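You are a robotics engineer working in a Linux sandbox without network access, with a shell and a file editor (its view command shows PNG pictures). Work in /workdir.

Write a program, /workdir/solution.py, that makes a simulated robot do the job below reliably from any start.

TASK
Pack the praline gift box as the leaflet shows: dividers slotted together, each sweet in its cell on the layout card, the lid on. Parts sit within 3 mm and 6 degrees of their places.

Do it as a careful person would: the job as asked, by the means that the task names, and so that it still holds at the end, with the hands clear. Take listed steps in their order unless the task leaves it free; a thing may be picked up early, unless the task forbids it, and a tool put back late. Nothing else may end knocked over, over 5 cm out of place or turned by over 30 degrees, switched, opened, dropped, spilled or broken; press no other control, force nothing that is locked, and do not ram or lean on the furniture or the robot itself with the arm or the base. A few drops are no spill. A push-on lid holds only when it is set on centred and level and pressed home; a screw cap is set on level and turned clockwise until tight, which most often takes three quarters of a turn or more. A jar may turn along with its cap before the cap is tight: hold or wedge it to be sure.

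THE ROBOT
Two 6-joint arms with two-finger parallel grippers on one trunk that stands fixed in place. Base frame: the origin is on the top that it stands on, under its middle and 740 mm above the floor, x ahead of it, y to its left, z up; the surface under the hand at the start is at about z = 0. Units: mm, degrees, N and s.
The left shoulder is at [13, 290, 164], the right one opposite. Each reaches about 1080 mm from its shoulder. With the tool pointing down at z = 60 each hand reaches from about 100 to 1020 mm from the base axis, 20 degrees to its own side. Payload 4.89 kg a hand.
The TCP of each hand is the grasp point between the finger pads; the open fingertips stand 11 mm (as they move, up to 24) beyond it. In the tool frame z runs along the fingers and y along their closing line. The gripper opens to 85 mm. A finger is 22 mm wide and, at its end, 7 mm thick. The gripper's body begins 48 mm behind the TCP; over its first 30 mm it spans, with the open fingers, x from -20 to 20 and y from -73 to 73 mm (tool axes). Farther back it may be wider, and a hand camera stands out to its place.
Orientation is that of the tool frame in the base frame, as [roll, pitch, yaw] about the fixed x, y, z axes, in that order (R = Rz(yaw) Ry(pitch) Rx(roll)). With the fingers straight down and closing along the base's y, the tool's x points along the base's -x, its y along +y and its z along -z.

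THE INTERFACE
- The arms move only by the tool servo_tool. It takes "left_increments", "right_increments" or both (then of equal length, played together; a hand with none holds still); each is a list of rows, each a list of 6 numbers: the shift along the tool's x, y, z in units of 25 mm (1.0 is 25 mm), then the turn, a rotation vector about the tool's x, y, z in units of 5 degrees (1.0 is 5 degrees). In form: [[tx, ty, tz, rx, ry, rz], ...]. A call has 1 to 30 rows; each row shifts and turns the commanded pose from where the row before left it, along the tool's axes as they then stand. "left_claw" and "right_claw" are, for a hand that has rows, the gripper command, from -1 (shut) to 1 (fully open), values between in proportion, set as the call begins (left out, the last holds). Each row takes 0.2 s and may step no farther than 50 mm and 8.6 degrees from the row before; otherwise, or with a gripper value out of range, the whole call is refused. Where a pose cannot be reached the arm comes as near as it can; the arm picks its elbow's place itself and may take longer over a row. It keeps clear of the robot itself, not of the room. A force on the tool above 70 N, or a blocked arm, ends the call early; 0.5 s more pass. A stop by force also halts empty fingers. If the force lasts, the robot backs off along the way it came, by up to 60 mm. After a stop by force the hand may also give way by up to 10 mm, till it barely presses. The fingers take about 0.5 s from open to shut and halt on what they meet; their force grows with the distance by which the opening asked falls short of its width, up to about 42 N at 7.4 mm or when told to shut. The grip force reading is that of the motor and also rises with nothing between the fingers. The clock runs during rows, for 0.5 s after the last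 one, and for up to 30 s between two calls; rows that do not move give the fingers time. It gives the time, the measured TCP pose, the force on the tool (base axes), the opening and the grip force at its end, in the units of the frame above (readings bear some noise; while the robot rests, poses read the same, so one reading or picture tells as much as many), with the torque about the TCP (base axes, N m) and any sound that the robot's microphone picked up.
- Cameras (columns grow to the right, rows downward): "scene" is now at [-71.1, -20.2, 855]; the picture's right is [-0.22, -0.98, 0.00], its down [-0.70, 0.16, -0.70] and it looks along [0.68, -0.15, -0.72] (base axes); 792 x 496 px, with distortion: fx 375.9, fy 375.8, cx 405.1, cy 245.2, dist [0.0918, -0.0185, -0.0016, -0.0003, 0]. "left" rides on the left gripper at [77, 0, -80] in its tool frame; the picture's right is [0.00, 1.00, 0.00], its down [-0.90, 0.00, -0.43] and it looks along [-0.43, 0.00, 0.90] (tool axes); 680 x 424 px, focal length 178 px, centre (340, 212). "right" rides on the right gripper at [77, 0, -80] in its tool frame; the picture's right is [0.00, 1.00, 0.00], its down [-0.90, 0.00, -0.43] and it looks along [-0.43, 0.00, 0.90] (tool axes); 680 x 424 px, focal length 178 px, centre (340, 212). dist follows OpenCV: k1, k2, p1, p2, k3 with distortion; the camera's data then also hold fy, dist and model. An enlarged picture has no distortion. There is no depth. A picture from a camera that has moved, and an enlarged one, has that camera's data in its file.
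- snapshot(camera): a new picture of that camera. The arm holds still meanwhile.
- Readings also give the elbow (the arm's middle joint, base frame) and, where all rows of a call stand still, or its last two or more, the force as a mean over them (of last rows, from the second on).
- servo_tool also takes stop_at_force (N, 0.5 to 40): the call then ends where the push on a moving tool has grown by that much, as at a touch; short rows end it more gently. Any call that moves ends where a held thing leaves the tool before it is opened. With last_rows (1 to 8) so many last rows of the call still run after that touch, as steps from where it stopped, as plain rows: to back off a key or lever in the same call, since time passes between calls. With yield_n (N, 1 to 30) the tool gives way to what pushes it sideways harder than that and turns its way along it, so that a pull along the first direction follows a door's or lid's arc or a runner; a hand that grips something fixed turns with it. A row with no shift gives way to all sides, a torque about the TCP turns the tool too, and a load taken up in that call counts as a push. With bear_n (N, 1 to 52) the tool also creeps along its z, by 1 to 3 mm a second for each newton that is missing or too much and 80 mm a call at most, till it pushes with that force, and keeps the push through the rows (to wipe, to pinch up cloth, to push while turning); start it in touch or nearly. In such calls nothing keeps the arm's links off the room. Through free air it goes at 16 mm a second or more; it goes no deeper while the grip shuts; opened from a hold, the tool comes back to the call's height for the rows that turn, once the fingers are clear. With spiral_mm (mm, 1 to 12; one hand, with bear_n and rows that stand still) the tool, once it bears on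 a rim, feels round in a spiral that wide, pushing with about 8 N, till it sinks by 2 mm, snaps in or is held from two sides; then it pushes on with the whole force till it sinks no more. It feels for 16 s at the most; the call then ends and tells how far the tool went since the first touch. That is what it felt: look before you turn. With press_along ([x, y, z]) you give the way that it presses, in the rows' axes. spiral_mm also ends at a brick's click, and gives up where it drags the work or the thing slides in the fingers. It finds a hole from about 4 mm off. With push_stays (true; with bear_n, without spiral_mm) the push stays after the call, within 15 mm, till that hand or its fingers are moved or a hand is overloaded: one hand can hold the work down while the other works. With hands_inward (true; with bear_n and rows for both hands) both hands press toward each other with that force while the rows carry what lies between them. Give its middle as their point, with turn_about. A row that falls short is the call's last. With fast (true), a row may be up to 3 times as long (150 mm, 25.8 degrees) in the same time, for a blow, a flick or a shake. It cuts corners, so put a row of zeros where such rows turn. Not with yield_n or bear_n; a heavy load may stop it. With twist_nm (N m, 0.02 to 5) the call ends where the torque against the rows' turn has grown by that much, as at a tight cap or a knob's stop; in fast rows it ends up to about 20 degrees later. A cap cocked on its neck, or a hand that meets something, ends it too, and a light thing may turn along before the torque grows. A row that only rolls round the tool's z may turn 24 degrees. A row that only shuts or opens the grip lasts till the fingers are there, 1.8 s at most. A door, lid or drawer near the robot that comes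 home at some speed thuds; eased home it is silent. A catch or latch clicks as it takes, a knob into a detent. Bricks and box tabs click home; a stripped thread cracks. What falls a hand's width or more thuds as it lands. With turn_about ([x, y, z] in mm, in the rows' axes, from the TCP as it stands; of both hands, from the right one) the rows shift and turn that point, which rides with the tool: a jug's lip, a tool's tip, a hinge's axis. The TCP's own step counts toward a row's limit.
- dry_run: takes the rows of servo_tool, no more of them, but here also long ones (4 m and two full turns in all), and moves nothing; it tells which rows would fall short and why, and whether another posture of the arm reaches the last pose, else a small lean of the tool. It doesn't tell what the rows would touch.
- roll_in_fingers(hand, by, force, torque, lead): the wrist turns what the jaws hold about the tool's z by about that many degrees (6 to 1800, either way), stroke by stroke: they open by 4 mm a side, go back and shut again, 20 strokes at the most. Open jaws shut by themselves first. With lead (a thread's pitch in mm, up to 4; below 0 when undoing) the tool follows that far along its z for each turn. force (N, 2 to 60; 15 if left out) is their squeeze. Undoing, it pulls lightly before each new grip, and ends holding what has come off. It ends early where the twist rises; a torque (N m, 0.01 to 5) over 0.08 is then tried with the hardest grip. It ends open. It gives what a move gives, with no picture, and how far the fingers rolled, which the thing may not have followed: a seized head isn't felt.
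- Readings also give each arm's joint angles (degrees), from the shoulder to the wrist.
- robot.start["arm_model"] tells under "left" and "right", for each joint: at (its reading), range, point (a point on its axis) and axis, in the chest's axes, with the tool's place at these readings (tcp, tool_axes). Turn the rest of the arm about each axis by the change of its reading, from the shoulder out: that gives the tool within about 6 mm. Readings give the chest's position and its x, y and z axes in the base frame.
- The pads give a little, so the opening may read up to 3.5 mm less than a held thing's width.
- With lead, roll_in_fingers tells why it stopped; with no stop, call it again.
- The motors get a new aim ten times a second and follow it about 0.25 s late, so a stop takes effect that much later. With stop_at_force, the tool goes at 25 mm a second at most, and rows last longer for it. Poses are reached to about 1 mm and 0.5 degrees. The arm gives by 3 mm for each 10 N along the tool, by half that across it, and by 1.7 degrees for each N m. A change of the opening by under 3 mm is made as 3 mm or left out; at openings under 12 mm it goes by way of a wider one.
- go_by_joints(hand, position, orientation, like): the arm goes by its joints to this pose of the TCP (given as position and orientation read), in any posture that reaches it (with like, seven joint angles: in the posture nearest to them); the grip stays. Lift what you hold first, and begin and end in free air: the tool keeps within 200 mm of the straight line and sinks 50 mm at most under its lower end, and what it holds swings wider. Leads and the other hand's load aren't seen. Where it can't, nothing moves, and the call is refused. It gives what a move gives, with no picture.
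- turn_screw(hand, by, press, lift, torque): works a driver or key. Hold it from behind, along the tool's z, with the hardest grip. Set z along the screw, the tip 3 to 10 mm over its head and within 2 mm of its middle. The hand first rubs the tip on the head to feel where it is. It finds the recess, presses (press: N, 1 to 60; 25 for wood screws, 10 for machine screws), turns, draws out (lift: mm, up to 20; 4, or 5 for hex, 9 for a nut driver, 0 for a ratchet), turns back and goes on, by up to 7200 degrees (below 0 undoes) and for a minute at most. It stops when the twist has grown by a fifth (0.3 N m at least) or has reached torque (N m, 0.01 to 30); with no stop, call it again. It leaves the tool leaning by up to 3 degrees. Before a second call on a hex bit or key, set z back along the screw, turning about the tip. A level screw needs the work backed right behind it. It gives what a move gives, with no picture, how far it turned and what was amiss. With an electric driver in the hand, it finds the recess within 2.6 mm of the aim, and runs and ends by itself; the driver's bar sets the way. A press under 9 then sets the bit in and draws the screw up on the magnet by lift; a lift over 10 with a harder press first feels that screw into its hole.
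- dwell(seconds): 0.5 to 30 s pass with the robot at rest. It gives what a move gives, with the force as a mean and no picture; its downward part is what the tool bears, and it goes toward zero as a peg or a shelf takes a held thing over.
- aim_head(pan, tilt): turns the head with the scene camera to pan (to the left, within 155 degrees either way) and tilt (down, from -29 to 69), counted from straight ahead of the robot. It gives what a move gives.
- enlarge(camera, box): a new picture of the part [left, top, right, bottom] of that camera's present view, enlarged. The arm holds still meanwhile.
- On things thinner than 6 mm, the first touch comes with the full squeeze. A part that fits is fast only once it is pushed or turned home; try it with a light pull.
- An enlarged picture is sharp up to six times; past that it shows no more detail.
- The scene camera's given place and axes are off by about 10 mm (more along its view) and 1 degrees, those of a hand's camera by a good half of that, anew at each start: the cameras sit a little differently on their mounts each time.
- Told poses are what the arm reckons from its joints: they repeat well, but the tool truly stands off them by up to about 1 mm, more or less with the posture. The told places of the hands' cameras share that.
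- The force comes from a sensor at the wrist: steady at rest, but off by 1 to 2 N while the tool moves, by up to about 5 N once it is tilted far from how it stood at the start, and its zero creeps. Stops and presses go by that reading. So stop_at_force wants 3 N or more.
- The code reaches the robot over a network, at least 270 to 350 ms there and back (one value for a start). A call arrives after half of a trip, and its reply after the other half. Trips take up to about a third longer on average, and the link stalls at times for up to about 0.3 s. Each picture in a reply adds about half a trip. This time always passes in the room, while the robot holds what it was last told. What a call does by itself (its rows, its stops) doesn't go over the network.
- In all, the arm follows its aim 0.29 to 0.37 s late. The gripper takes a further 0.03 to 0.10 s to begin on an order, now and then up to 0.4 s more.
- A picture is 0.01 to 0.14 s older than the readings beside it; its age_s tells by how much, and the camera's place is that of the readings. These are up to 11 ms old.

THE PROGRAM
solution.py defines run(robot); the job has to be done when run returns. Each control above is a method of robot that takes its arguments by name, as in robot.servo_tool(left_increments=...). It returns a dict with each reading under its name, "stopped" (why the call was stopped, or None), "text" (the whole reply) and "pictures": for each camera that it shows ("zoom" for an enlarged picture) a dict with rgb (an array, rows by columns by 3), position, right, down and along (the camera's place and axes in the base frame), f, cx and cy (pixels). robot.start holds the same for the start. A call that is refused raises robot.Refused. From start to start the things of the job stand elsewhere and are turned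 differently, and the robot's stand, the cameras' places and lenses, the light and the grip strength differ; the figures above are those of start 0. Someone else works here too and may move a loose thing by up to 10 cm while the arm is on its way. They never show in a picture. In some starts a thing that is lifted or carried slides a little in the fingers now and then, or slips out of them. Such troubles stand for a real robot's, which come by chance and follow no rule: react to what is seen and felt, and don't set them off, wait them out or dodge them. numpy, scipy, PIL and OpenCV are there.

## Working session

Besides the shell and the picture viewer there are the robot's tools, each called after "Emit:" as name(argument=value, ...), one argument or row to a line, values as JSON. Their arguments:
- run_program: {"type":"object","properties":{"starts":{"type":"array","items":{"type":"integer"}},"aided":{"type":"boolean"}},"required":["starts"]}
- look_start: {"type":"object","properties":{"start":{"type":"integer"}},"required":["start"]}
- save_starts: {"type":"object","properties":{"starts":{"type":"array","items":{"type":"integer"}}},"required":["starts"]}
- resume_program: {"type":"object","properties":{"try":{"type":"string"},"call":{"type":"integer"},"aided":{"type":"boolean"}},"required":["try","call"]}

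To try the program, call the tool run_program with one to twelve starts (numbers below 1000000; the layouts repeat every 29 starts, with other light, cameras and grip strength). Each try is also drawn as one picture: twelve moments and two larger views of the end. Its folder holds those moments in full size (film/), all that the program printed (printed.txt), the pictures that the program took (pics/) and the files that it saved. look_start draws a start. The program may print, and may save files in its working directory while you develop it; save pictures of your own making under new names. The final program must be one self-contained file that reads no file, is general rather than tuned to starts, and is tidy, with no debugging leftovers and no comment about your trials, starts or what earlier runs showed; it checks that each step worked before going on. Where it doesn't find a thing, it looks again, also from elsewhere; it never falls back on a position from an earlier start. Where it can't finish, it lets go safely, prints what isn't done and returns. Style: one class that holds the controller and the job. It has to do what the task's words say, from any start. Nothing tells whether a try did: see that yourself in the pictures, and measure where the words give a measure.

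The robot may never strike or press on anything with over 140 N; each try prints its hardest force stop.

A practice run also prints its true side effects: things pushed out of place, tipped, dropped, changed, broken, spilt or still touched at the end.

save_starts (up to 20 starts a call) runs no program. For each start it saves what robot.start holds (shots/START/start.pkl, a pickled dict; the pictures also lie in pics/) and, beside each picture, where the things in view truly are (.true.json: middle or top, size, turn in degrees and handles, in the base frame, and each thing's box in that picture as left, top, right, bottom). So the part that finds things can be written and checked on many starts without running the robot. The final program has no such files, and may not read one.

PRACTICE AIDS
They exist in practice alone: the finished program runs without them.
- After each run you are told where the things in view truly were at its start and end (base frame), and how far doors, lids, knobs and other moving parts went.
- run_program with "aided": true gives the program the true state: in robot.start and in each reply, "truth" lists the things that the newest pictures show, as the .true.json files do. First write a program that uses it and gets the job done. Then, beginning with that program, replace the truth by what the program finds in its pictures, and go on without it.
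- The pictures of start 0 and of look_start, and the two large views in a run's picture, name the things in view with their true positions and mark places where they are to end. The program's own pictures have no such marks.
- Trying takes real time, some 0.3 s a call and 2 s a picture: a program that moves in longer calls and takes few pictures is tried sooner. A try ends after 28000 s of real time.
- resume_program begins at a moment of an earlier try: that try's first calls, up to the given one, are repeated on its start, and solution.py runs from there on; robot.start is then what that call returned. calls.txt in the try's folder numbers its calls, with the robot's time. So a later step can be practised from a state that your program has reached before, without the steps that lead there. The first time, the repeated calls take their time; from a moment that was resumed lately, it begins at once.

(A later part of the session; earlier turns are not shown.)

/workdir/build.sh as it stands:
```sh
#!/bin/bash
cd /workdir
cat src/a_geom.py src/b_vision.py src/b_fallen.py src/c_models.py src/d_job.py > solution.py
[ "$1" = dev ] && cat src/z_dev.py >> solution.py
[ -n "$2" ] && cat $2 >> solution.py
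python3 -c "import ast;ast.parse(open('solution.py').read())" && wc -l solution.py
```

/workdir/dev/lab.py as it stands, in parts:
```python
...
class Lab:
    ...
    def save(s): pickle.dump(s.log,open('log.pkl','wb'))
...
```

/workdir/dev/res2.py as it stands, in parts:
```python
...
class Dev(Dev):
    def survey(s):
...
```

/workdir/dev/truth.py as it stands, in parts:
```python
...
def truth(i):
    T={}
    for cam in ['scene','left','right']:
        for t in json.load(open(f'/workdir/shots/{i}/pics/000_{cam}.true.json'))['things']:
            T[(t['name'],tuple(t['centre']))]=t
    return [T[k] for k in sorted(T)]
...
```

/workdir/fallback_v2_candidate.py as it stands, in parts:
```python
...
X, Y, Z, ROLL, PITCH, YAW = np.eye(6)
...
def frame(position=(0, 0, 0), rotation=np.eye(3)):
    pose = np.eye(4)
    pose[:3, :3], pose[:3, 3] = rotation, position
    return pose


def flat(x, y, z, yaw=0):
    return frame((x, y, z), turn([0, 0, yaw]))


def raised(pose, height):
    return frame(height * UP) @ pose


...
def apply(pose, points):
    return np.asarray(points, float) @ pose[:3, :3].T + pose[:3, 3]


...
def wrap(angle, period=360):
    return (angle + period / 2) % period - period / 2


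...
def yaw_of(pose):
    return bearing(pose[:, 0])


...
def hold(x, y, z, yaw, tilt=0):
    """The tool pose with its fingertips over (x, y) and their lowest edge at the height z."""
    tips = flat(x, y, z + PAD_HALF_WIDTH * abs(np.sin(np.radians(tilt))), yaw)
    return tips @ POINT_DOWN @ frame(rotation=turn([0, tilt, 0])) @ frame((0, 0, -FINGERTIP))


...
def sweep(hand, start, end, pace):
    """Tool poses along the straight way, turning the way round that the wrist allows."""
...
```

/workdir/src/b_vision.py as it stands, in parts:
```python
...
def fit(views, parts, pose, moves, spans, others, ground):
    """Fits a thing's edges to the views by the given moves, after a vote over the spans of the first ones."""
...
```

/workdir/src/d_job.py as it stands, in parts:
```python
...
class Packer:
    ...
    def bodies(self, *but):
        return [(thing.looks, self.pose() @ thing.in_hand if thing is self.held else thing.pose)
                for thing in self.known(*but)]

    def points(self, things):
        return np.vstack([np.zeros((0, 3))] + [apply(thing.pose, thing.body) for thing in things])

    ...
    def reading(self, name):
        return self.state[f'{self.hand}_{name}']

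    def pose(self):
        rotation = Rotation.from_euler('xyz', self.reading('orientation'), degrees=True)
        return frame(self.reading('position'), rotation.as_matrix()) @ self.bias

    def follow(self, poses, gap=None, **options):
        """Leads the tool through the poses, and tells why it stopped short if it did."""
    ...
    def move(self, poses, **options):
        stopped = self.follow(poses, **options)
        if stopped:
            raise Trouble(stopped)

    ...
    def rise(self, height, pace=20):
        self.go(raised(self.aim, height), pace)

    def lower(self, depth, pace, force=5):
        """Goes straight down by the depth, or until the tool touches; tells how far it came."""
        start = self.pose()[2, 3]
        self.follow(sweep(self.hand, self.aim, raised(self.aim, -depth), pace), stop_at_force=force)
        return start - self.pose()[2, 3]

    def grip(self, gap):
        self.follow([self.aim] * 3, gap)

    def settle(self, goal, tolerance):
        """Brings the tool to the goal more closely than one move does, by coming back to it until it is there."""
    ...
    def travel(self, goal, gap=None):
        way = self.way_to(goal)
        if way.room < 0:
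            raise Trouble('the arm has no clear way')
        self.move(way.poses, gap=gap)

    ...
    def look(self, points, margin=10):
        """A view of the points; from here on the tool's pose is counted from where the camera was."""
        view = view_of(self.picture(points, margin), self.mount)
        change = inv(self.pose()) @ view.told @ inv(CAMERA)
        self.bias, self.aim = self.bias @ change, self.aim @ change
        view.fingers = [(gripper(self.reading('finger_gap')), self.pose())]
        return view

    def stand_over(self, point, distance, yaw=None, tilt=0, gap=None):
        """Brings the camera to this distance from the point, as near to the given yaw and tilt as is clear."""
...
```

```bash
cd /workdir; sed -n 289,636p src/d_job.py
```

```text
        """Views of what lies within reach of the point, from as many of four sides as are clear."""
        views, yaw = [], yaw_of(self.aim)
        for spin, aside in ((0, -110), (0, 110), (90, 110), (90, -110)):
            try:
                self.stand_over(apply(flat(*point, yaw + spin), (0, aside, 0)), 170, yaw + spin, gap=FULL_GAP)
            except Trouble:
                continue
            views.append(self.look(point[None], reach))
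        return views

    def find_fallen(self, thing):
        """Searches for a thing that may lie anyhow, round where it was last and then farther out."""
        last, others = np.r_[apply(thing.pose, thing.patches.middle)[:2], self.table + 10], self.bodies(thing)
        height = self.relief_without(thing, last, 400)
        toward_box = bearing(self.box.pose[:3, 3] - last)
        for distance, heading in [(0, 0), *product([190], (0, 60, -60, 120, -120, 180))]:
            point = apply(flat(*last, toward_box + heading), (distance, 0, 0))
            for reach, margin in ((120, 0), (12, thing.radius)):
                views = self.tour(point, reach + margin)
                found = search_anyhow(views, thing, point, reach, others, height) if len(views) > 1 else None
                if not found or found.likeness < 0.08:
                    break
                point = apply(found.pose, thing.patches.middle)
            else:
                found = way_round(views, thing, found.pose, others, height)
                if found.support > 0.4:
                    thing.pose = level(found.pose) if thing.soft and slant(found.pose) < 6 else found.pose
                    return views
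        return None

    def locate(self, thing):
        """Measures the thing, and searches for it if it is no longer where it was."""
        if thing.fallen:
            views = self.find_fallen(thing)
            if views is None:
                self.find([thing], self.box.pose[:3, 3], 420, 380)
                thing.fallen = False
            elif slant(thing.pose) > 6 or not self.boxed(thing):
                return views
        for attempt in range(4):
            views = self.inspect(thing, 60 * attempt)
            if thing in self.contents(self.box) and not self.measure(self.box, views[:1], 3):
                self.locate(self.box)
                continue
            seen = attempt or self.boxed(thing) or any(self.recognise(view, thing, thing.pose[:3, 3]) for view in views)
            if seen and self.measure(thing, views):
                return views
            self.find([thing], thing.pose[:3, 3], 130, 300)
        raise Trouble(f'could not measure the {thing.name}')

    def face(self, thing, views, yaws, spans=None):
        """Turns a thing's pose by that one of the yaws at which the views show its key parts."""
        supports = np.zeros(len(yaws))
        for (k, yaw), view in product(enumerate(yaws), views):
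            pose = thing.pose @ flat(0, 0, 0, yaw)
            if spans:
                pose = fit([view], thing.parts, pose, np.array([X, Y, Z, YAW]), spans, (), thing.ground).pose
            supports[k] += fit([view], thing.key, pose, np.array([X, Y]), None, [(thing.parts, pose)], GOLD).support
        thing.pose = thing.pose @ flat(0, 0, 0, yaws[supports.argmax()])
        return supports

    def find_mat(self):
        """Searches all cameras' pictures for the mat, with the hands high up at one lookout after another."""
        for hand in SIDES:
            self.use(hand)
            self.rise(max(LOOKOUT - self.underside(self.aim), 0), 45)
        for x, y in ((520, 330), (420, 520), (560, 140), (300, 300)):
            found = []
            for hand, side in SIDES.items():
                self.use(hand)
                self.travel(hold(x, -side * y, LOOKOUT, 180), FULL_GAP)
            for camera in (*SIDES, 'scene'):
                view = view_of(self.robot.snapshot(camera=camera)['pictures'][camera])
                found += search(view, self.mat, np.array([550., 0, 0]), 700)
            best = max(found, key=lambda candidate: candidate.likeness)
            if best.likeness > self.mat.sure:
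                self.mat.pose = best.pose
                return
        raise Trouble('could not find the mat')

    def choose_hand(self):
        """The hand on the mat's side does the job, and the other waits out of its way."""
        worker, idle = sorted(SIDES, key=lambda hand: norm(shoulder(hand) - self.mat.pose[:3, 3]))
        self.use(idle)
        self.travel(hold(420, -560 * SIDES[idle], LOOKOUT, 180))
        self.idle_arm = upper_arm(idle, self.pose())
        self.use(worker)

    def calibrate(self):
        """Finds how the hand camera truly sits, from views of the box from several sides."""
        box, views = self.box, []
        ahead = bearing(box.pose[:3, 3] - shoulder(self.hand))
        for aside, spin, tilt, distance in ((0, 90, 0, 200), (90, 180, 0, 190), (-90, 180, 0, 190),
                                            (0, 180, 20, 260), (0, 270, 0, 190), (0, 215, -20, 200)):
            self.stand_over(apply(box.pose, (aside, 0, 10)), distance, ahead + spin, tilt, FULL_GAP)
            views.append(self.look(self.points([box]), 16))
        self.face(box, views[:1], (0, 90, 180, 270), UNCALIBRATED)
        for spans in (UNCALIBRATED, (2, 2)):
            outlines = []
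            for view in views:
                view.pose = view.told @ self.mount
                rough = fit([view], box.parts, box.pose, np.array([X, Y, Z, YAW]), spans, (), box.ground)
                outlines += fit([view], box.parts, rough.pose, np.eye(6), None, (), box.ground).outlines
            weights = np.concatenate([edges.weight for edges in outlines])
            for scale in (20, 2, 0.4):
                x = solve(lambda x: np.concatenate([
                    misfit(edges, box.pose @ twist(x[6:]), edges.view.told @ self.mount @ twist(x[:6]))
                    for edges in outlines]), weights, 12, scale)
                self.mount, box.pose = self.mount @ twist(x[:6]), box.pose @ twist(x[6:])
        for view in views:
            view.pose = view.told @ self.mount
        box.pose = level(box.pose)
        self.table = box.pose[2, 3] - MAT_TOP
        return all(self.measure(box, [view], 0) for view in views[::-1])

    def read_card(self):
        """Gives each praline the cell in which the card shows its colour, and sorts them row by row."""
        discs = apply(self.card.pose @ SHEET, DISCS)
        for spin in (-90, 90, -45, 45, 0):
            self.stand_over(apply(self.card.pose, (0, -140, 0)), 340, yaw_of(self.card.pose) - 90 + spin)
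            view = self.look(discs, 25)
            if in_sight(view, discs, self.bodies(self.card)).all():
                break
        else:
            raise Trouble('could not read the layout card')
        seen = sample(cv2.blur(view.shades, (15, 15)), project(view, discs)[None])[0]
        printed = shades([LAYOUT[praline.name] for praline in self.pralines])
        costs = norm((seen - seen.mean(0))[:, None] - (printed - printed.mean(0)), axis=2)
        self.pralines = [self.pralines[k] for k in linear_sum_assignment(costs)[1]]
        for praline, cell in zip(self.pralines, CELLS):
            praline.place = flat(*cell, FLOOR)
        self.to_pack = [*self.dividers, *self.pralines, self.bar, self.lid]

    def measure_surfaces(self):
        """Measures the mat, the rack and the board, which lies under the sweets and in line with the mat."""
        sweets = self.points([*self.pralines, self.bar])
        self.board.pose = flat(*np.mean([sweets.min(0), sweets.max(0)], 0)[:2], self.table, yaw_of(self.mat.pose))
        for surface in (self.board, self.mat, self.rack):
            for spin in (-90, 90, 0):
                self.stand_over(surface.pose[:3, 3], 300, yaw_of(self.box.pose) + spin)
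                if self.measure(surface, [self.look(self.points([surface]), 50)], 45):
                    break

    def survey(self):
        self.find_mat()
        self.choose_hand()
        self.find([self.box], self.mat.pose[:3, 3], 110, 420)
        view = self.look(self.points([self.box]), 25)
        self.measure(self.box, [view])
        self.face(self.box, [view], (0, 90, 180, 270), UNCALIBRATED)
        middle = self.box.pose[:3, 3]
        self.find([self.card, self.leaflet], middle, 600, 420)
        for _ in range(3):
            if self.calibrate():
                break
            self.mount = np.eye(4)
            self.find([self.box], middle, 130, 300)
        else:
            raise Trouble('could not calibrate the hand camera')
        self.mat.pose[2, 3] = self.table
        for thing in (self.card, self.leaflet):
            thing.seen_in.pose = thing.seen_in.told @ self.mount
            if not self.recognise(thing.seen_in, thing, thing.pose[:3, 3]):
                self.find([thing], middle, 560, 380)
        self.find([self.mat, self.rack, self.lid], middle, 560, 380)
        brightest = self.pralines[:3]
        self.find(brightest, middle, 340, 380)
        among_sweets = np.median([praline.pose[:3, 3] for praline in brightest], axis=0)
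        self.read_card()
        for praline in brightest:
            praline.pose = None
        self.find([*self.pralines, self.bar], among_sweets, 150, 280)
        self.measure_surfaces()
        self.find(self.dividers, self.rack.pose[:3, 3], 90, 240)

    # ------------------------------------------------------------ picking and placing

    def opening(self, thing):
        return thing.width + (12 if thing.soft else 18)

    def best_grip(self, thing):
        """The tool's pose in the thing's frame that leaves most room at both ends, for the arm and the fingers."""
        options, grips = grips_of(thing)
        poses = np.array([raised(end, lift) @ grips for end in (thing.pose, self.goal(thing)) for lift in (0, 45)])
        room = np.min([clearance(self.hand, each, self.obstacles(thing)) for each in poses], axis=0)
        height = self.relief_without(thing, thing.pose[:3, 3], 100)
        free = sum(sunk(fingers(self.opening(thing), margin), poses[0], height).max(1) < 0 for margin in (0, 2, 4, 6))
        worth = (np.minimum(room, ROOM) + 5 * free - 0.02 * abs(posture(self.hand, poses[0]).roll)
                 - abs(options) @ [0.15, 0, 0, 0.4] - 100 * (room < LEAST_ROOM) - 100 * (free == 0))
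        best = worth.argmax()
        return Bag(pose=grips[best], room=room[best], clear=free[best] > 0 and room[best] >= LEAST_ROOM)

    def slides(self):
        """Ways to slide the lid by a spot near its rim, each with the pose in which the lid trails after it."""
        lid, others = self.lid, self.points(self.known(self.lid))
        others = others[others[:, 2] < lid.height]

        def overlap(pose):
            return (LID_HALF - abs(apply(inv(pose), others)[:, :2])).min(1).max()

        spots = [np.r_[(LID_HALF - 11) * side, LID_TOP] for side in product((-1, 0, 1), repeat=2)]
        spots.sort(key=lambda spot: norm(apply(lid.pose, spot) - shoulder(self.hand)))
        allowed = max(overlap(lid.pose), 0) + 2
        for spot, heading in product(spots[:3], range(0, 360, 15)):
            pose, start, step = lid.pose, apply(lid.pose, spot), turn([0, 0, heading]) @ [15, 0, 0]
            for end in start + np.arange(1, 10)[:, None] * step:
                swing = np.degrees(np.cross(pose[:3, :3] @ spot, step)[2] / LID_TRAIL ** 2)
                pose = flat(*end, yaw_of(pose) + swing) @ frame(-spot)
                if overlap(pose) > allowed:
                    break
                yield Bag(start=start, end=end, pose=pose)

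    def plan_slide(self):
        """The tool's first and last pose for the slide that brings the lid's bow best within reach."""
        obstacles, grips = self.obstacles(self.lid), grips_of(self.lid)[1]
        slides, best = list(self.slides()), Bag(worth=-np.inf)
        for slide in slides:
            room = clearance(self.hand, slide.pose @ grips[::2], obstacles).max()
            slide.worth = min(room, ROOM + 10) - 0.05 * norm(slide.end - slide.start)
        for slide in sorted(slides, key=lambda slide: -slide.worth)[:60]:
            outward = bearing(slide.start - shoulder(self.hand))
            tools = np.array([press(outward + spin, lean) for spin in range(-40, 41, 10) for lean in range(20, 51, 5)])
            room = np.min([clearance(self.hand, frame(point) @ tools, obstacles)
                           for point in np.linspace(slide.start, slide.end, 4)], axis=0)
            slide.worth += 3 * min(room.max() - 2 * LEAST_ROOM, 0)
            if room.max() > 0 and slide.worth > best.worth:
                best, tool = slide, tools[room.argmax()]
        if best.worth == -np.inf:
            raise Trouble('the lid is out of reach')
        return frame(best.start) @ tool, frame(best.end) @ tool, best.pose

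    def draw_in_lid(self):
        """Slides a lid that lies out of reach towards the arm, with the shut fingertips pressed on its top."""
        first, last, pose = self.plan_slide()
        self.travel(raised(first, 25), 0)
        if not self.measure(self.lid, [self.look(self.points([self.lid]))], 0):
            raise Trouble('the lid has moved')
        self.drag(first, last, 4)
        self.lid.pose = pose

    def drag(self, first, last, force):
        """Sets the shut fingertips down at the first pose, and draws them to the last while they press."""
        self.go(raised(first, 7), 10)
        self.lower(11, 1, 3)
        way = sweep(self.hand, self.aim, frame((last - first)[:3, 3]) @ self.aim, 5)
        self.follow([self.aim] * 3 + way, bear_n=force, press_along=(-self.aim[2, :3]).tolist())
        self.aim = self.pose()
        self.rise(30, 10)

    def holding(self, thing):
        halted = self.reading('finger_gap') > max(self.asked_gap + 0.5, 0.6 * thing.width)
        return halted and (self.reading('grip_force') > 2.5 or not thing.soft)

    def reach_for(self, thing, grip, opening):
        """Brings the open fingers down round the thing, to the grip's pose in its frame."""
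        over = self.points([thing])[:, 2].max() + 18 - fingertips(thing.pose @ grip)
        self.travel(raised(thing.pose @ grip, over), opening)
        view = self.look(self.points([thing]))
        if slant(thing.pose) < UPRIGHT and not self.measure(thing, [view], 0):
            raise Trouble(f'the {thing.name} has moved')
        self.settle(raised(thing.pose @ grip, over - 12), (1, 0.4, 1, 9, 9, 0.5))
        depth = self.pose()[2, 3] - (thing.pose @ grip)[2, 3]
        if self.lower(depth, 3) < depth - 2:
            raise Trouble(f'the fingers met something over the {thing.name}')

    def squeeze(self, thing, width):
        self.grip(width - SWEET_SQUEEZE if thing.soft else 0)

    def lift(self, thing, in_hand):
        if not self.holding(thing):
            raise Trouble(f'the fingers missed the {thing.name}')
        thing.in_hand, self.held = in_hand, thing
        self.rise(12, 4)

    def pick(self, thing, views):
        if thing.key and not thing.fallen and self.face(thing, views, (0, 180)).max() < 0.4:
            raise Trouble(f'could not see the notches of the {thing.name}')
        grip = self.best_grip(thing)
        if not grip.clear:
            raise Trouble(f'the {thing.name} is out of reach')
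        self.reach_for(thing, grip.pose, self.opening(thing))
        self.squeeze(thing, thing.width)
        self.lift(thing, inv(grip.pose @ twist(offset(thing.pose @ grip.pose, self.pose()) * (X + Z + PITCH))))

    def measure_held(self, view):
        """Notes how the held thing now sits in the fingers."""
        thing, tool = self.held, self.pose()
        if not self.holding(thing):
            raise Trouble(f'the {thing.name} slipped out')
        moves, spans = (np.eye(6), (5, 1.5)) if thing is self.lid else (Y[None], None)
        result = fit([view], moved(thing.in_hand, thing.parts), tool, moves, spans, self.bodies(thing), CREAM)
        if result.support > BORNE_OUT:
            thing.in_hand = inv(tool) @ result.pose @ thing.in_hand

    def align(self, thing, height):
        """Brings the held thing to the height over its place, until a picture shows it there."""
        leeway = np.array([0.7, 0.7, 1.5, 9, 9, 9] if thing.soft else [0.5, 0.4, 1.5, 9, 9, 0.3])
        for attempt in range(8):
            view = self.look(self.points([self.box]))
            if thing is not self.lid and not self.measure(self.box, [view], 3):
                return False
            self.measure_held(view)
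            tool = raised(self.goal(thing), height) @ inv(thing.in_hand)
            if (abs(offset(tool, self.pose())) < leeway * (1 + attempt / 8)).all():
                break
            self.settle(tool, 0.8 * leeway)
        return True

    def set_down(self, thing, goal, drop=0):
        """Lowers the held thing to the goal, or to the drop height over it, and lets go if it came that far."""
        depth = (self.pose() @ thing.in_hand - goal)[2, 3] - drop
        left = depth - self.lower(depth + (0 if drop else 3), 1, 6)
        if thing in self.dividers and 2 < left < 9:
            left -= self.lower(left + 3, 1, FIRM_PUSH)
        if left > 3:
            self.rise(depth - left, 4)
            if thing in self.dividers and left > 17:
                raise Trouble(f'the {thing.name} has slid in the fingers')
            return False
        thing.pose, thing.fallen = goal, False
        self.release(thing.width + (5 if thing.soft else 13))
        return True

    def release(self, gap):
        self.held = None
        self.grip(gap)
        self.follow(sweep(self.hand, self.aim, raised(self.aim, 30), 10))

    def check_box_beside_lid(self, height):
        """Measures the box with the held lid drawn aside, as it hides the box once it is over it."""
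        tool = raised(self.goal(self.lid), height) @ inv(self.lid.in_hand)
        self.travel(frame(-45 * unit(tool[:3, 0] * [1, 1, 0])) @ tool)
        if not self.measure(self.box, [self.look(self.points([self.box]))], 3):
            self.locate(self.box)

    def place(self, thing):
        entry = 23 if thing in self.dividers else 29
        for _ in range(3):
            if thing is self.lid:
                self.check_box_beside_lid(entry + 10)
            tool = self.goal(thing) @ inv(thing.in_hand)
            self.travel(raised(tool, entry))
            drop = self.box.pose[2, 3] + DIVIDER_TOP + 1 - fingertips(tool) if thing.soft else 0
            if not self.align(thing, entry):
                self.locate(self.box)
            elif self.set_down(thing, self.goal(thing), drop):
                return
        raise Trouble(f'the {thing.name} did not go all the way down')
```

```bash
cd /workdir; cat dev/edge.py; echo ------; cat dev/res.py | head -c 1500; echo; ls runs | tail -12
```

```text
class Dev(Dev):
    def tr(s, t):
        s.look(s.points([t]), 60); m = apply(t.pose, t.patches.middle)
        return min(s.truth[t.name], key=lambda q: norm(m[:2] - q['centre'][:2]))
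    def run(s):
        s.survey()
        t = [d for d in s.dividers if abs(d.pose[2, 1]) > 0.7][0]; z0 = apply(t.pose, t.patches.middle)[2]
        q0 = None; P0 = t.pose.copy(); yaw0 = None
        for how, asked, shift in RECIPES:
            s.stand_over(apply(t.pose, t.patches.middle), 200, gap=25)
            q = s.tr(t)
            if q0 is None: q0 = q; m0 = apply(P0, t.patches.middle)
            if q['tilt'] < 80: print('not flat', q); return
            d = np.array(q['centre']) - q0['centre']; d[2] = 0
            t.pose = frame(m0 + d) @ flat(0, 0, 0, wrap(q['yaw'] - q0['yaw'], 180)) @ frame(-m0) @ P0
            m = apply(t.pose, t.patches.middle) + shift * t.pose[:3, 0]
            tools = [hold(*m[:2], z0 - 1, yaw_of(t.pose) + y) for y in (0, 180)]
            tool = max(tools, key=lambda T: clearance(s.hand, [T], s.obstacles())[0] - 0.01 * abs(offset(s.aim, T)[5]))
            s.travel(raised(tool, 20), 25); s.look(s.points([t])); s.settle(raised(tool, 8), (1, 0.4, 1, 0.3, 0.3, 0.5))
            if how[0] == 'pos':
                s.lower(s.pose()[2, 3] - tool[2, 3], 3); s.move([raised(s.pose(), -how[1])] * 3)
            if how[0] == 'touch':
                s.lower(s.pose()[2, 3] - tool[2, 3] + 4, 1, how[1]); zt = s.pose()[2, 3]; s.move([raised(s.pose(), how[2])] * 3); how += (float(round(zt - tool[2, 3], 1)), float(round(s.pose()[2, 3] - zt, 1)))
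            if how[0] == 'bear':
                s.lower(s.pose()[2, 3] - tool[2, 3], 3); s.follow([s.aim] * 6, bear_n=how[1]); s.aim = s.pose()
            a = (float(round(s.pose()[2, 3] - tool[2, 3], 1)), s.reading('force')[2])
            r = s.follow([s.aim] * 3, asked); b = (s.reading('finger_gap'), s.reading('grip_force'), s.reading('force')[2])
            r = r or s.follow(sweep(s.hand, s.aim, raised(s.aim, 8), 4) + [raised(s.aim, 8)] * 3); c = (s.reading('finger_gap'), s.reading('grip_force'))
            q1 = s.tr(t)
            print(how, asked, 'dz,F', a, 'shut', b, 'up', c, 'lifted', q1['foot_top_z'][0] - q['foot_top_z'][0], 'tilt', q1['tilt'], (r or '')[20:60], flush=True)
            s.lower(7, 1, 3); s.grip(25); s.rise(30)
RECIPES = [(('touch', 3, h), a, 0) for _ in range(2) for h in (0.4, 0.8, 1.2) for a in (18.5, 18, 17)]
------

S={'hand': 'left', 'mount': [[0.9999729208865392, -0.005712205196907493, -0.004639849720728068, 2.1232003297442485], [0.005712848590646629, 0.9999836736814736, 0.00012542521429105888, -4.8841998627223635], [0.004639057514502716, -0.0001519285768253238, 0.9999892279735239, 3.8444375373665096], [0.0, 0.0, 0.0, 1.0]], 'table': 0.8813233230646822, 'poses': [[[0.003395917179983876, -0.9999942338566293, 0.0, 348.1416277879031], [0.9999942338566291, 0.003395917179983875, 0.0, 99.65134762977], [0.0, 0.0, 0.9999999999999998, 0.8813233230646822], [0.0, 0.0, 0.0, 1.0]], [[0.09850609980427615, 0.9951364470771582, 0.0, 356.24468855156], [-0.9951364470771578, 0.09850609980427616, 0.0, 85.85511027357215], [0.0, 0.0, 0.9999999999999992, 2.881323323064682], [0.0, 0.0, 0.0, 1.0]], [[0.003567774720252363, -0.9999936354715191, 0.0, 349.51653034079015], [0.9999936354715192, 0.003567774720252364, 0.0, 314.90957153474915], [0.0, 0.0, 0.9999999999999998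, 0.8813233230646822], [0.0, 0.0, 0.0, 1.0]], [[-0.0092656610420255, 0.9999570728413566, 0.0, 520.1627460376646], [-0.9999570728413567, -0.009265661042025478, 0.0, 15.739981937957925], [0.0, 0.0, 0.9999999999999997, 0.8813233230646822], [0.0, 0.0, 0.0, 1.0]], [[-0.2821977895029593, 0.9593562464484414, 0.0, 543.5275218012414], [-0.9593562464484414, -0.2821977895029593, 0.0, 449.6640727627247], [0.0, 0.0, 0.9999999999999998, 0.8813233230646822], [0.0, 0.0, 0.0, 1.0]], [[-0.09782725388844592, -0.9951932121228386, 0.0045054346373973935, 374.1641914634445
054_start152
054_start155
054_start163
055_start170
055_start171
055_start172
055_start177
055_start179
055_start180
056_start179
057_start179
058_start179
```

```bash
cd /workdir; cat > dev/edge4.py <<'EOF'

class Dev(Dev):
    def tr(s, t):
        v = s.look(s.points([t]), 40); m = apply(t.pose, t.patches.middle)
        return v, min(s.truth[t.name], key=lambda q: norm(m[:2] - q['centre'][:2]))
    def run(s):
        s.survey()
        t = [d for d in s.dividers if abs(d.pose[2, 1]) > 0.7][0]; z0 = apply(t.pose, t.patches.middle)[2]
        q0 = None; P0 = t.pose.copy(); first = True
        s.stand_over(apply(t.pose, t.patches.middle), 200, gap=25); v, q = s.tr(t); print(q, apply(t.pose, t.patches.middle))
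        for yaw, aside, opening, depth, asked in RECIPES:
            if q['tilt'] < 80: print('not flat', q); return
            if q0 is None: q0 = q; m0 = apply(P0, t.patches.middle)
            m = np.r_[q['centre'][:2], z0]
            t.pose = frame(m) @ flat(0, 0, 0, wrap(q['yaw'] - q0['yaw'], 180)) @ frame(-m0) @ P0
            tool = hold(*m[:2], z0 - 1, yaw_of(t.pose) + yaw) @ frame((0, aside, 0))
            s.travel(raised(tool, 20), opening); v, q = s.tr(t)
            r = fit([v], t.parts, t.pose, np.array([Z, PITCH]), (3, 1), s.bodies(t), t.ground)
            seen = (inv(tool) @ r.pose @ np.r_[t.patches.middle, 1])[1]
            s.settle(raised(tool, 8), (1, 0.4, 1, 0.3, 0.3, 0.5))
            s.lower(s.pose()[2, 3] - tool[2, 3], 3); s.move([raised(s.pose(), -depth)] * 3)
            a = (float(round(s.pose()[2, 3] - tool[2, 3], 1)), s.reading('force')[2])
            r2 = s.follow([s.aim] * 3, asked); b = (s.reading('finger_gap'), s.reading('grip_force'), s.reading('force')[2])
            r2 = r2 or s.follow(sweep(s.hand, s.aim, raised(s.aim, 8), 4) + [raised(s.aim, 8)] * 3); c = (s.reading('finger_gap'), s.reading('grip_force'))
            q1 = s.tr(t)[1]; up = q1['foot_top_z'][0] - q['foot_top_z'][0]
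            print(yaw, aside, opening, depth, asked, 'y %.1f sup %.2f' % (seen, r.support), a, b, c, 'OK' if up > 4 else '--', q1['tilt'], (r2 or '')[20:50], flush=True)
            s.lower(7, 1, 3); s.grip(25); s.rise(30); q = s.tr(t)[1]
RECIPES = [(yaw, aside, 25, 1, asked) for yaw in (0, 180) for asked in (18.5, 17) for aside in (0, -1.5, 1.5, 0.7, -0.7)]
EOF
grep -n "^def fit" -A32 src/b_vision.py | head -60; cat dev/res.py dev/edge4.py > dev/res2.py; ./build.sh dev dev/res2.py
```

```text
309:def fit(views, parts, pose, moves, spans, others, ground):
310-    """Fits a thing's edges to the views by the given moves, after a vote over the spans of the first ones."""
311-    if spans:
312-        edges = outline(views[0], parts, pose, others, ground, 3.)
313-        if len(edges.points) > 8:
314-            pose = vote(edges, pose, moves[:len(spans)], np.array(spans, float))
315-    for reach in (1.2, 0.8, 0.5):
316-        outlines = [outline(view, parts, pose, others, ground) for view in views]
317-        outlines = [edges for edges in outlines if len(edges.points) >= 8]
318-        if len(outlines) < min(len(views), 2):
319-            return Bag(pose=pose, support=0, outlines=[])
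320-        pose = adjust([match(edges, reach) for edges in outlines], pose, moves, reach)
321-    return Bag(pose=pose, support=np.mean([support_of(edges, pose, moves) for edges in outlines]), outlines=outlines)
322-
323-
324-def triangulate(views, parts, pose, moves, spans, others, ground):
325-    """Fits a thing that may stand at any height and slant: to each view by itself, and then to all."""
326-    singles = [fit([view], parts, pose, moves[:5], spans, others, ground) for view in views]
327-    outlines = [edges for single in singles for edges in single.outlines]
328-    if len(outlines) < len(views):
329-        return Bag(pose=pose, support=0)
330-    for scale in (20, 2):
331-        pose = adjust(outlines, pose, moves, scale)
332-    return fit(views, parts, pose, moves, None, others, ground)
333-
334-
335-# ---------------------------------------------------------------- searching by colours and edges
336-
337-BORNE_OUT = 0.45        # the share of a thing's edges that has to show
338-
339-
340-def spans_of(thing, reach):
341-    """How far in x, y and, unless it is round, in yaw a thing is looked for."""
2010 solution.py
```

Emit:
resume_program(
  try="055_start179",
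  call=176,
  aided=true,
)

```text
start 179: the program crashed; ended at 380 s after 7 calls; force stops 0; side effects: none; picture: runs/059_start179/film.png
truly, at the start (base frame, mm): gift box middle [357.0, 86.0, 11.0], turned -84.0 degrees; long divider middle [372.0, 315.0, 15.0], turned -90.0 degrees; short divider middle [284.0, 315.0, 15.0], turned -90.0 degrees; long divider middle [416.0, 315.0, 15.0], turned -90.0 degrees; short divider middle [328.0, 315.0, 15.0], turned -90.0 degrees; dark praline middle [418.0, -130.0, 16.0], turned -99.0 degrees; white praline middle [354.0, -82.0, 15.0], turned -76.0 degrees; raspberry praline middle [417.0, -191.0, 16.0], turned -94.0 degrees; pistachio praline middle [325.0, -188.0, 15.0], turned -87.0 degrees; foiled praline middle [419.0, -81.0, 16.0], turned -98.0 degrees; blueberry praline middle [322.0, -128.0, 15.0], turned -92.0 degrees; marzipan bar middle [277.0, -149.0, 15.0], turned -90.0 degrees; ribboned lid middle [282.0, 506.0, 26.0], turned -76.0 degrees; praline leaflet middle [615.0, 17.0, 133.0], turned -90.0 degrees; layout card middle [605.0, 427.0, 89.0], turned -106.0 degrees
truly, at the end (base frame, mm): gift box middle [357.0, 86.0, 11.0], turned -84.0 degrees; long divider middle [375.0, 87.0, 16.0], turned -84.0 degrees; short divider middle [284.0, 315.0, 15.0], turned -90.0 degrees; long divider middle [320.0, 190.0, 3.0], turned 0.0 degrees; short divider middle [328.0, 315.0, 15.0], turned -90.0 degrees; dark praline middle [418.0, -130.0, 16.0], turned -99.0 degrees; white praline middle [354.0, -82.0, 15.0], turned -76.0 degrees; raspberry praline middle [417.0, -191.0, 16.0], turned -94.0 degrees; pistachio praline middle [325.0, -188.0, 15.0], turned -87.0 degrees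; foiled praline middle [419.0, -81.0, 16.0], turned -98.0 degrees; blueberry praline middle [322.0, -128.0, 15.0], turned -92.0 degrees; marzipan bar middle [277.0, -149.0, 15.0], turned -90.0 degrees; ribboned lid middle [282.0, 506.0, 26.0], turned -76.0 degrees; praline leaflet middle [615.0, 17.0, 133.0], turned -90.0 degrees; layout card middle [605.0, 427.0, 89.0], turned -106.0 degrees
{'name': 'long divider', 'centre': [320.0, 190.0, 3.0], 'size': [123.0, 2.0, 20.0], 'yaw': 0.0, 'tilt': 90, 'foot_top_z': [2.0, 4.0]} [318.63 190.05   3.98]
calls 6 pics 3 cpu 1 wall 7
Traceback (most recent call last):
  File "solution.py", line 1961, in run
    try: d.run()
         ~~~~~^^
  File "solution.py", line 2000, in run
    r = fit([v], t.parts, t.pose, np.array([Z, PITCH]), (3, 1), s.bodies(t), t.ground)
  File "solution.py", line 1854, in fit
    r = _fit(*a, **k); LAST['fit'] = r; LAST.setdefault('all', []).append(r); return r
  File "solution.py", line 520, in fit
    return Bag(pose=pose, support=np.mean([support_of(edges, pose, moves) for edges in outlines]), outlines=outlines)
                                           ~~~~~~~~~~^^^^^^^^^^^^^^^^^^^^
  File "solution.py", line 497, in support_of
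    return min(shown @ weights / (weights.sum() + 1) for weights in telling)
ValueError: min() iterable argument is empty
```

```bash
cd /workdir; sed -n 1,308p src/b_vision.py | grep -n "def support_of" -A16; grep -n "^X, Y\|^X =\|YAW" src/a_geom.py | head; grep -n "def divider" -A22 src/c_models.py
```

```text
294:def support_of(edges, pose, moves):
295-    """The share of the edges that the picture shows, of those across the thing or those along it, whichever is less."""
296-    error, shown = misfit(edges, pose), borne_out(edges, pose)
297-    telling = [(misfit(edges, pose @ twist(move)) - error) ** 2 for move in moves if move[:2].any()]
298-    return min(shown @ weights / (weights.sum() + 1) for weights in telling)
299-
300-
301-def adjust(outlines, pose, moves, scale):
302-    """The pose, reached by the given moves, that brings the edges closest to where they were matched."""
303-    weights = np.concatenate([edges.weight for edges in outlines])
304-    steps = solve(lambda x: np.concatenate([misfit(edges, pose @ twist(x @ moves)) for edges in outlines]),
305-                  weights, len(moves), scale)
306-    return pose @ twist(steps @ moves)
307-
308-
20:X, Y, Z, ROLL, PITCH, YAW = np.eye(6)
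135:def divider(long, place):
136-    """Long dividers have their notches up, short ones down and towards one end."""
137-    half, notches = (61.5, CROSSINGS) if long else (45, [y - SHORT_MIDDLE for y in GUIDES[::-1]])
138-    back, middle, bevel, mouth = (0, 10, 18, 20) if long else (20, 10, 2, 0)
139-    parts = [block((-half, half), (-1, 1), (back, middle), GOLD)]
140-    for start, end in zip([-half - 1.35, *notches], [*notches, half + 1.35]):
141-        teeth = [(x, y, z) for z, gap in (((back + middle) / 2, 1.35), (bevel, 1.35), (mouth, 2.45)) for y in (-1, 1)
142-                 for x in (start + (gap if start > -half else 1.35), end - (gap if end < half else 1.35))]
143-        parts.append(solid(teeth, GOLD))
144-    holes = [block((x - 1.35, x + 1.35), (-1.1, 1.1), (6, 10), DARK) for x in notches]
145-    grips = [0] if long else [np.mean(notches), np.mean(notches) + 42]
146-    tips = [(side * x, 0, 19) for side in (-1, 1) for x in half + np.linspace(-14, 14, 40)]
147-    return thing_of(('long' if long else 'short') + ' divider', parts, SLATE, 180, 1.5, RACK_SLOT, 5, (), tips, 0.55,
148-                    place=place, symmetry=180 if long else 360, key=None if long else holes, width=2,
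149-                    standpoints=(-75, 75), grips=[(x, 10, yaw) for x in grips for yaw in (0, 180)])
150-
151-
152-def sweet(name, parts, symmetry=None, width=27, grip_yaws=range(0, 360, 30), domed=False):
153-    """A sweet; a round one has no symmetry angle."""
154-    return thing_of(name, parts, TAN, symmetry or 1, 2, BOARD_TOP, 8, sure=0.55, place=None, symmetry=symmetry,
155-                    width=width, soft=True, domed=domed, standpoints=(-45, 45),
156-                    grips=[(0, 10 if domed else 13, yaw) for yaw in grip_yaws])
157-
```

```bash
cd /workdir; sed -i 's/np.array(\[Z, PITCH\]), (3, 1)/np.array([X, Z, PITCH]), (4, 3, 1)/' dev/edge4.py; cat dev/res.py dev/edge4.py > dev/res2.py; ./build.sh dev dev/res2.py
```

```text
2010 solution.py
```

Emit:
resume_program(
  try="055_start179",
  call=176,
  aided=true,
)

```text
start 179: the program ran to its end; ended at 750 s after 260 calls; force stops 2, the hardest at 70 N; side effects: none; picture: runs/060_start179/film.png
truly, at the start (base frame, mm): gift box middle [357.0, 86.0, 11.0], turned -84.0 degrees; long divider middle [372.0, 315.0, 15.0], turned -90.0 degrees; short divider middle [284.0, 315.0, 15.0], turned -90.0 degrees; long divider middle [416.0, 315.0, 15.0], turned -90.0 degrees; short divider middle [328.0, 315.0, 15.0], turned -90.0 degrees; dark praline middle [418.0, -130.0, 16.0], turned -99.0 degrees; white praline middle [354.0, -82.0, 15.0], turned -76.0 degrees; raspberry praline middle [417.0, -191.0, 16.0], turned -94.0 degrees; pistachio praline middle [325.0, -188.0, 15.0], turned -87.0 degrees; foiled praline middle [419.0, -81.0, 16.0], turned -98.0 degrees; blueberry praline middle [322.0, -128.0, 15.0], turned -92.0 degrees; marzipan bar middle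 [277.0, -149.0, 15.0], turned -90.0 degrees; ribboned lid middle [282.0, 506.0, 26.0], turned -76.0 degrees; praline leaflet middle [615.0, 17.0, 133.0], turned -90.0 degrees; layout card middle [605.0, 427.0, 89.0], turned -106.0 degrees
truly, at the end (base frame, mm): gift box middle [357.0, 86.0, 11.0], turned -84.0 degrees; long divider middle [375.0, 87.0, 16.0], turned -84.0 degrees; short divider middle [284.0, 315.0, 15.0], turned -90.0 degrees; long divider middle [315.0, 178.0, 3.0], turned -8.0 degrees; short divider middle [328.0, 315.0, 15.0], turned -90.0 degrees; dark praline middle [418.0, -130.0, 16.0], turned -99.0 degrees; white praline middle [354.0, -82.0, 15.0], turned -76.0 degrees; raspberry praline middle [417.0, -191.0, 16.0], turned -94.0 degrees; pistachio praline middle [325.0, -188.0, 15.0], turned -87.0 degrees; foiled praline middle [419.0, -81.0, 16.0], turned -98.0 degrees; blueberry praline middle [322.0, -128.0, 15.0], turned -92.0 degrees; marzipan bar middle [277.0, -149.0, 15.0], turned -90.0 degrees; ribboned lid middle [282.0, 506.0, 26.0], turned -76.0 degrees; praline leaflet middle [615.0, 17.0, 133.0], turned -90.0 degrees; layout card middle [605.0, 427.0, 89.0], turned -106.0 degrees
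{'name': 'long divider', 'centre': [320.0, 190.0, 3.0], 'size': [123.0, 2.0, 20.0], 'yaw': 0.0, 'tilt': 90, 'foot_top_z': [2.0, 4.0]} [318.63 190.05   3.98]
0 0 25 1 18.5 y -0.5 sup 0.96 (-0.0, 3.2) (18.7, 0.5, 5.6) (18.3, 0.0) -- 90 
0 -1.5 25 1 18.5 y 1.1 sup 0.96 (-0.0, 2.6) (19.5, 2.9, 3.9) (18.3, 0.0) -- 90 
0 1.5 25 1 18.5 y -1.4 sup 0.94 (-0.1, 4.1) (19.5, 1.0, 5.2) (18.7, 0.1) -- 90 
0 0.7 25 1 18.5 y -0.6 sup 0.95 (-0.1, 3.3) (18.7, 0.5, -0.5) (18.7, 0.5) -- 90 ft hand): the force on the too
0 -0.7 25 1 18.5 y 1.0 sup 0.96 (0.2, 3.1) (19.5, 4.6, 4.7) (17.6, 0.1) -- 90 
0 0 25 1 17 y 0.3 sup 0.95 (-0.3, 2.9) (16.8, 0.1, 3.6) (16.8, 0.1) -- 37 
0 -1.5 25 1 17 y 1.4 sup 0.65 (0.2, 2.2) (19.5, 16.6, 2.6) (19.5, 16.5) OK 90 
0 1.5 25 1 17 y -2.0 sup 0.66 (0.1, 1.8) (19.5, 17.9, 2.9) (19.5, 18.1) OK 90 
0 0.7 25 1 17 y -1.2 sup 0.66 (-0.1, 3.3) (19.9, 17.3, 6.0) (19.9, 17.3) OK 90 
0 -0.7 25 1 17 y 0.0 sup 0.62 (-0.0, 3.1) (19.5, 18.4, 3.0) (19.5, 18.4) OK 90 
180 0 25 1 18.5 y 0.6 sup 0.67 (0.2, 3.4) (19.5, 0.1, 2.9) (19.9, 3.3) -- 90 ft hand): the held thing left 
180 -1.5 25 1 18.5 y 1.0 sup 0.64 (0.4, 3.7) (19.5, 34.0, 0.2) (19.5, 34.0) -- 90 ft hand): the force on the too
180 1.5 25 1 18.5 y -1.1 sup 0.67 (0.2, 3.0) (19.5, 7.7, 4.3) (19.5, 8.1) OK 90 
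180 0.7 25 1 18.5 y -0.4 sup 0.66 (0.9, 2.8) (19.5, 2.7, 0.4) (19.5, 2.7) -- 90 ft hand): the held thing left 
180 -0.7 25 1 18.5 y 0.2 sup 0.67 (0.4, 3.3) (19.9, 4.2, 4.2) (19.9, 4.0) OK 90 
180 0 25 1 17 y 0.5 sup 0.62 (0.2, 3.3) (19.9, 18.9, 2.5) (19.9, 19.0) OK 90 
180 -1.5 25 1 17 y 1.7 sup 0.67 (-0.0, 1.9) (19.9, 17.9, 4.1) (19.9, 17.4) OK 90 
180 1.5 25 1 17 y -1.3 sup 0.66 (0.2, 3.1) (19.9, 17.9, 3.5) (19.9, 17.5) OK 90 
180 0.7 25 1 17 y -0.7 sup 0.65 (0.2, 2.9) (19.9, 18.2, 4.4) (19.9, 17.7) OK 90 
180 -0.7 25 1 17 y 0.1 sup 0.66 (-0.0, 2.2) (19.5, 16.7, 2.3) (19.5, 16.8) OK 90 
calls 259 pics 62 cpu 5 wall 443
```

```bash
cd /workdir; ls runs/060_start179/pics | head -5; ls runs/060_start179/pics | wc -l; python3 - <<'EOF'
from PIL import Image
import glob
fs=sorted(glob.glob('runs/060_start179/pics/*zoom*.png'))
print(len(fs), fs[:3])
pick=[fs[i] for i in (0,1,16,17,19,20)] if len(fs)>20 else fs[:6]
im=Image.new('RGB',(680*3,424*2))
for k,f in enumerate(pick): im.paste(Image.open(f).convert('RGB'),(680*(k%3),424*(k//3)))
im.resize((1530,636)).save('dev/a.png')
EOF
```

```text
212_zoom.json
212_zoom.png
214_left.json
214_left.png
215_zoom.json
128
63 ['runs/060_start179/pics/212_zoom.png', 'runs/060_start179/pics/215_zoom.png', 'runs/060_start179/pics/217_zoom.png']
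```

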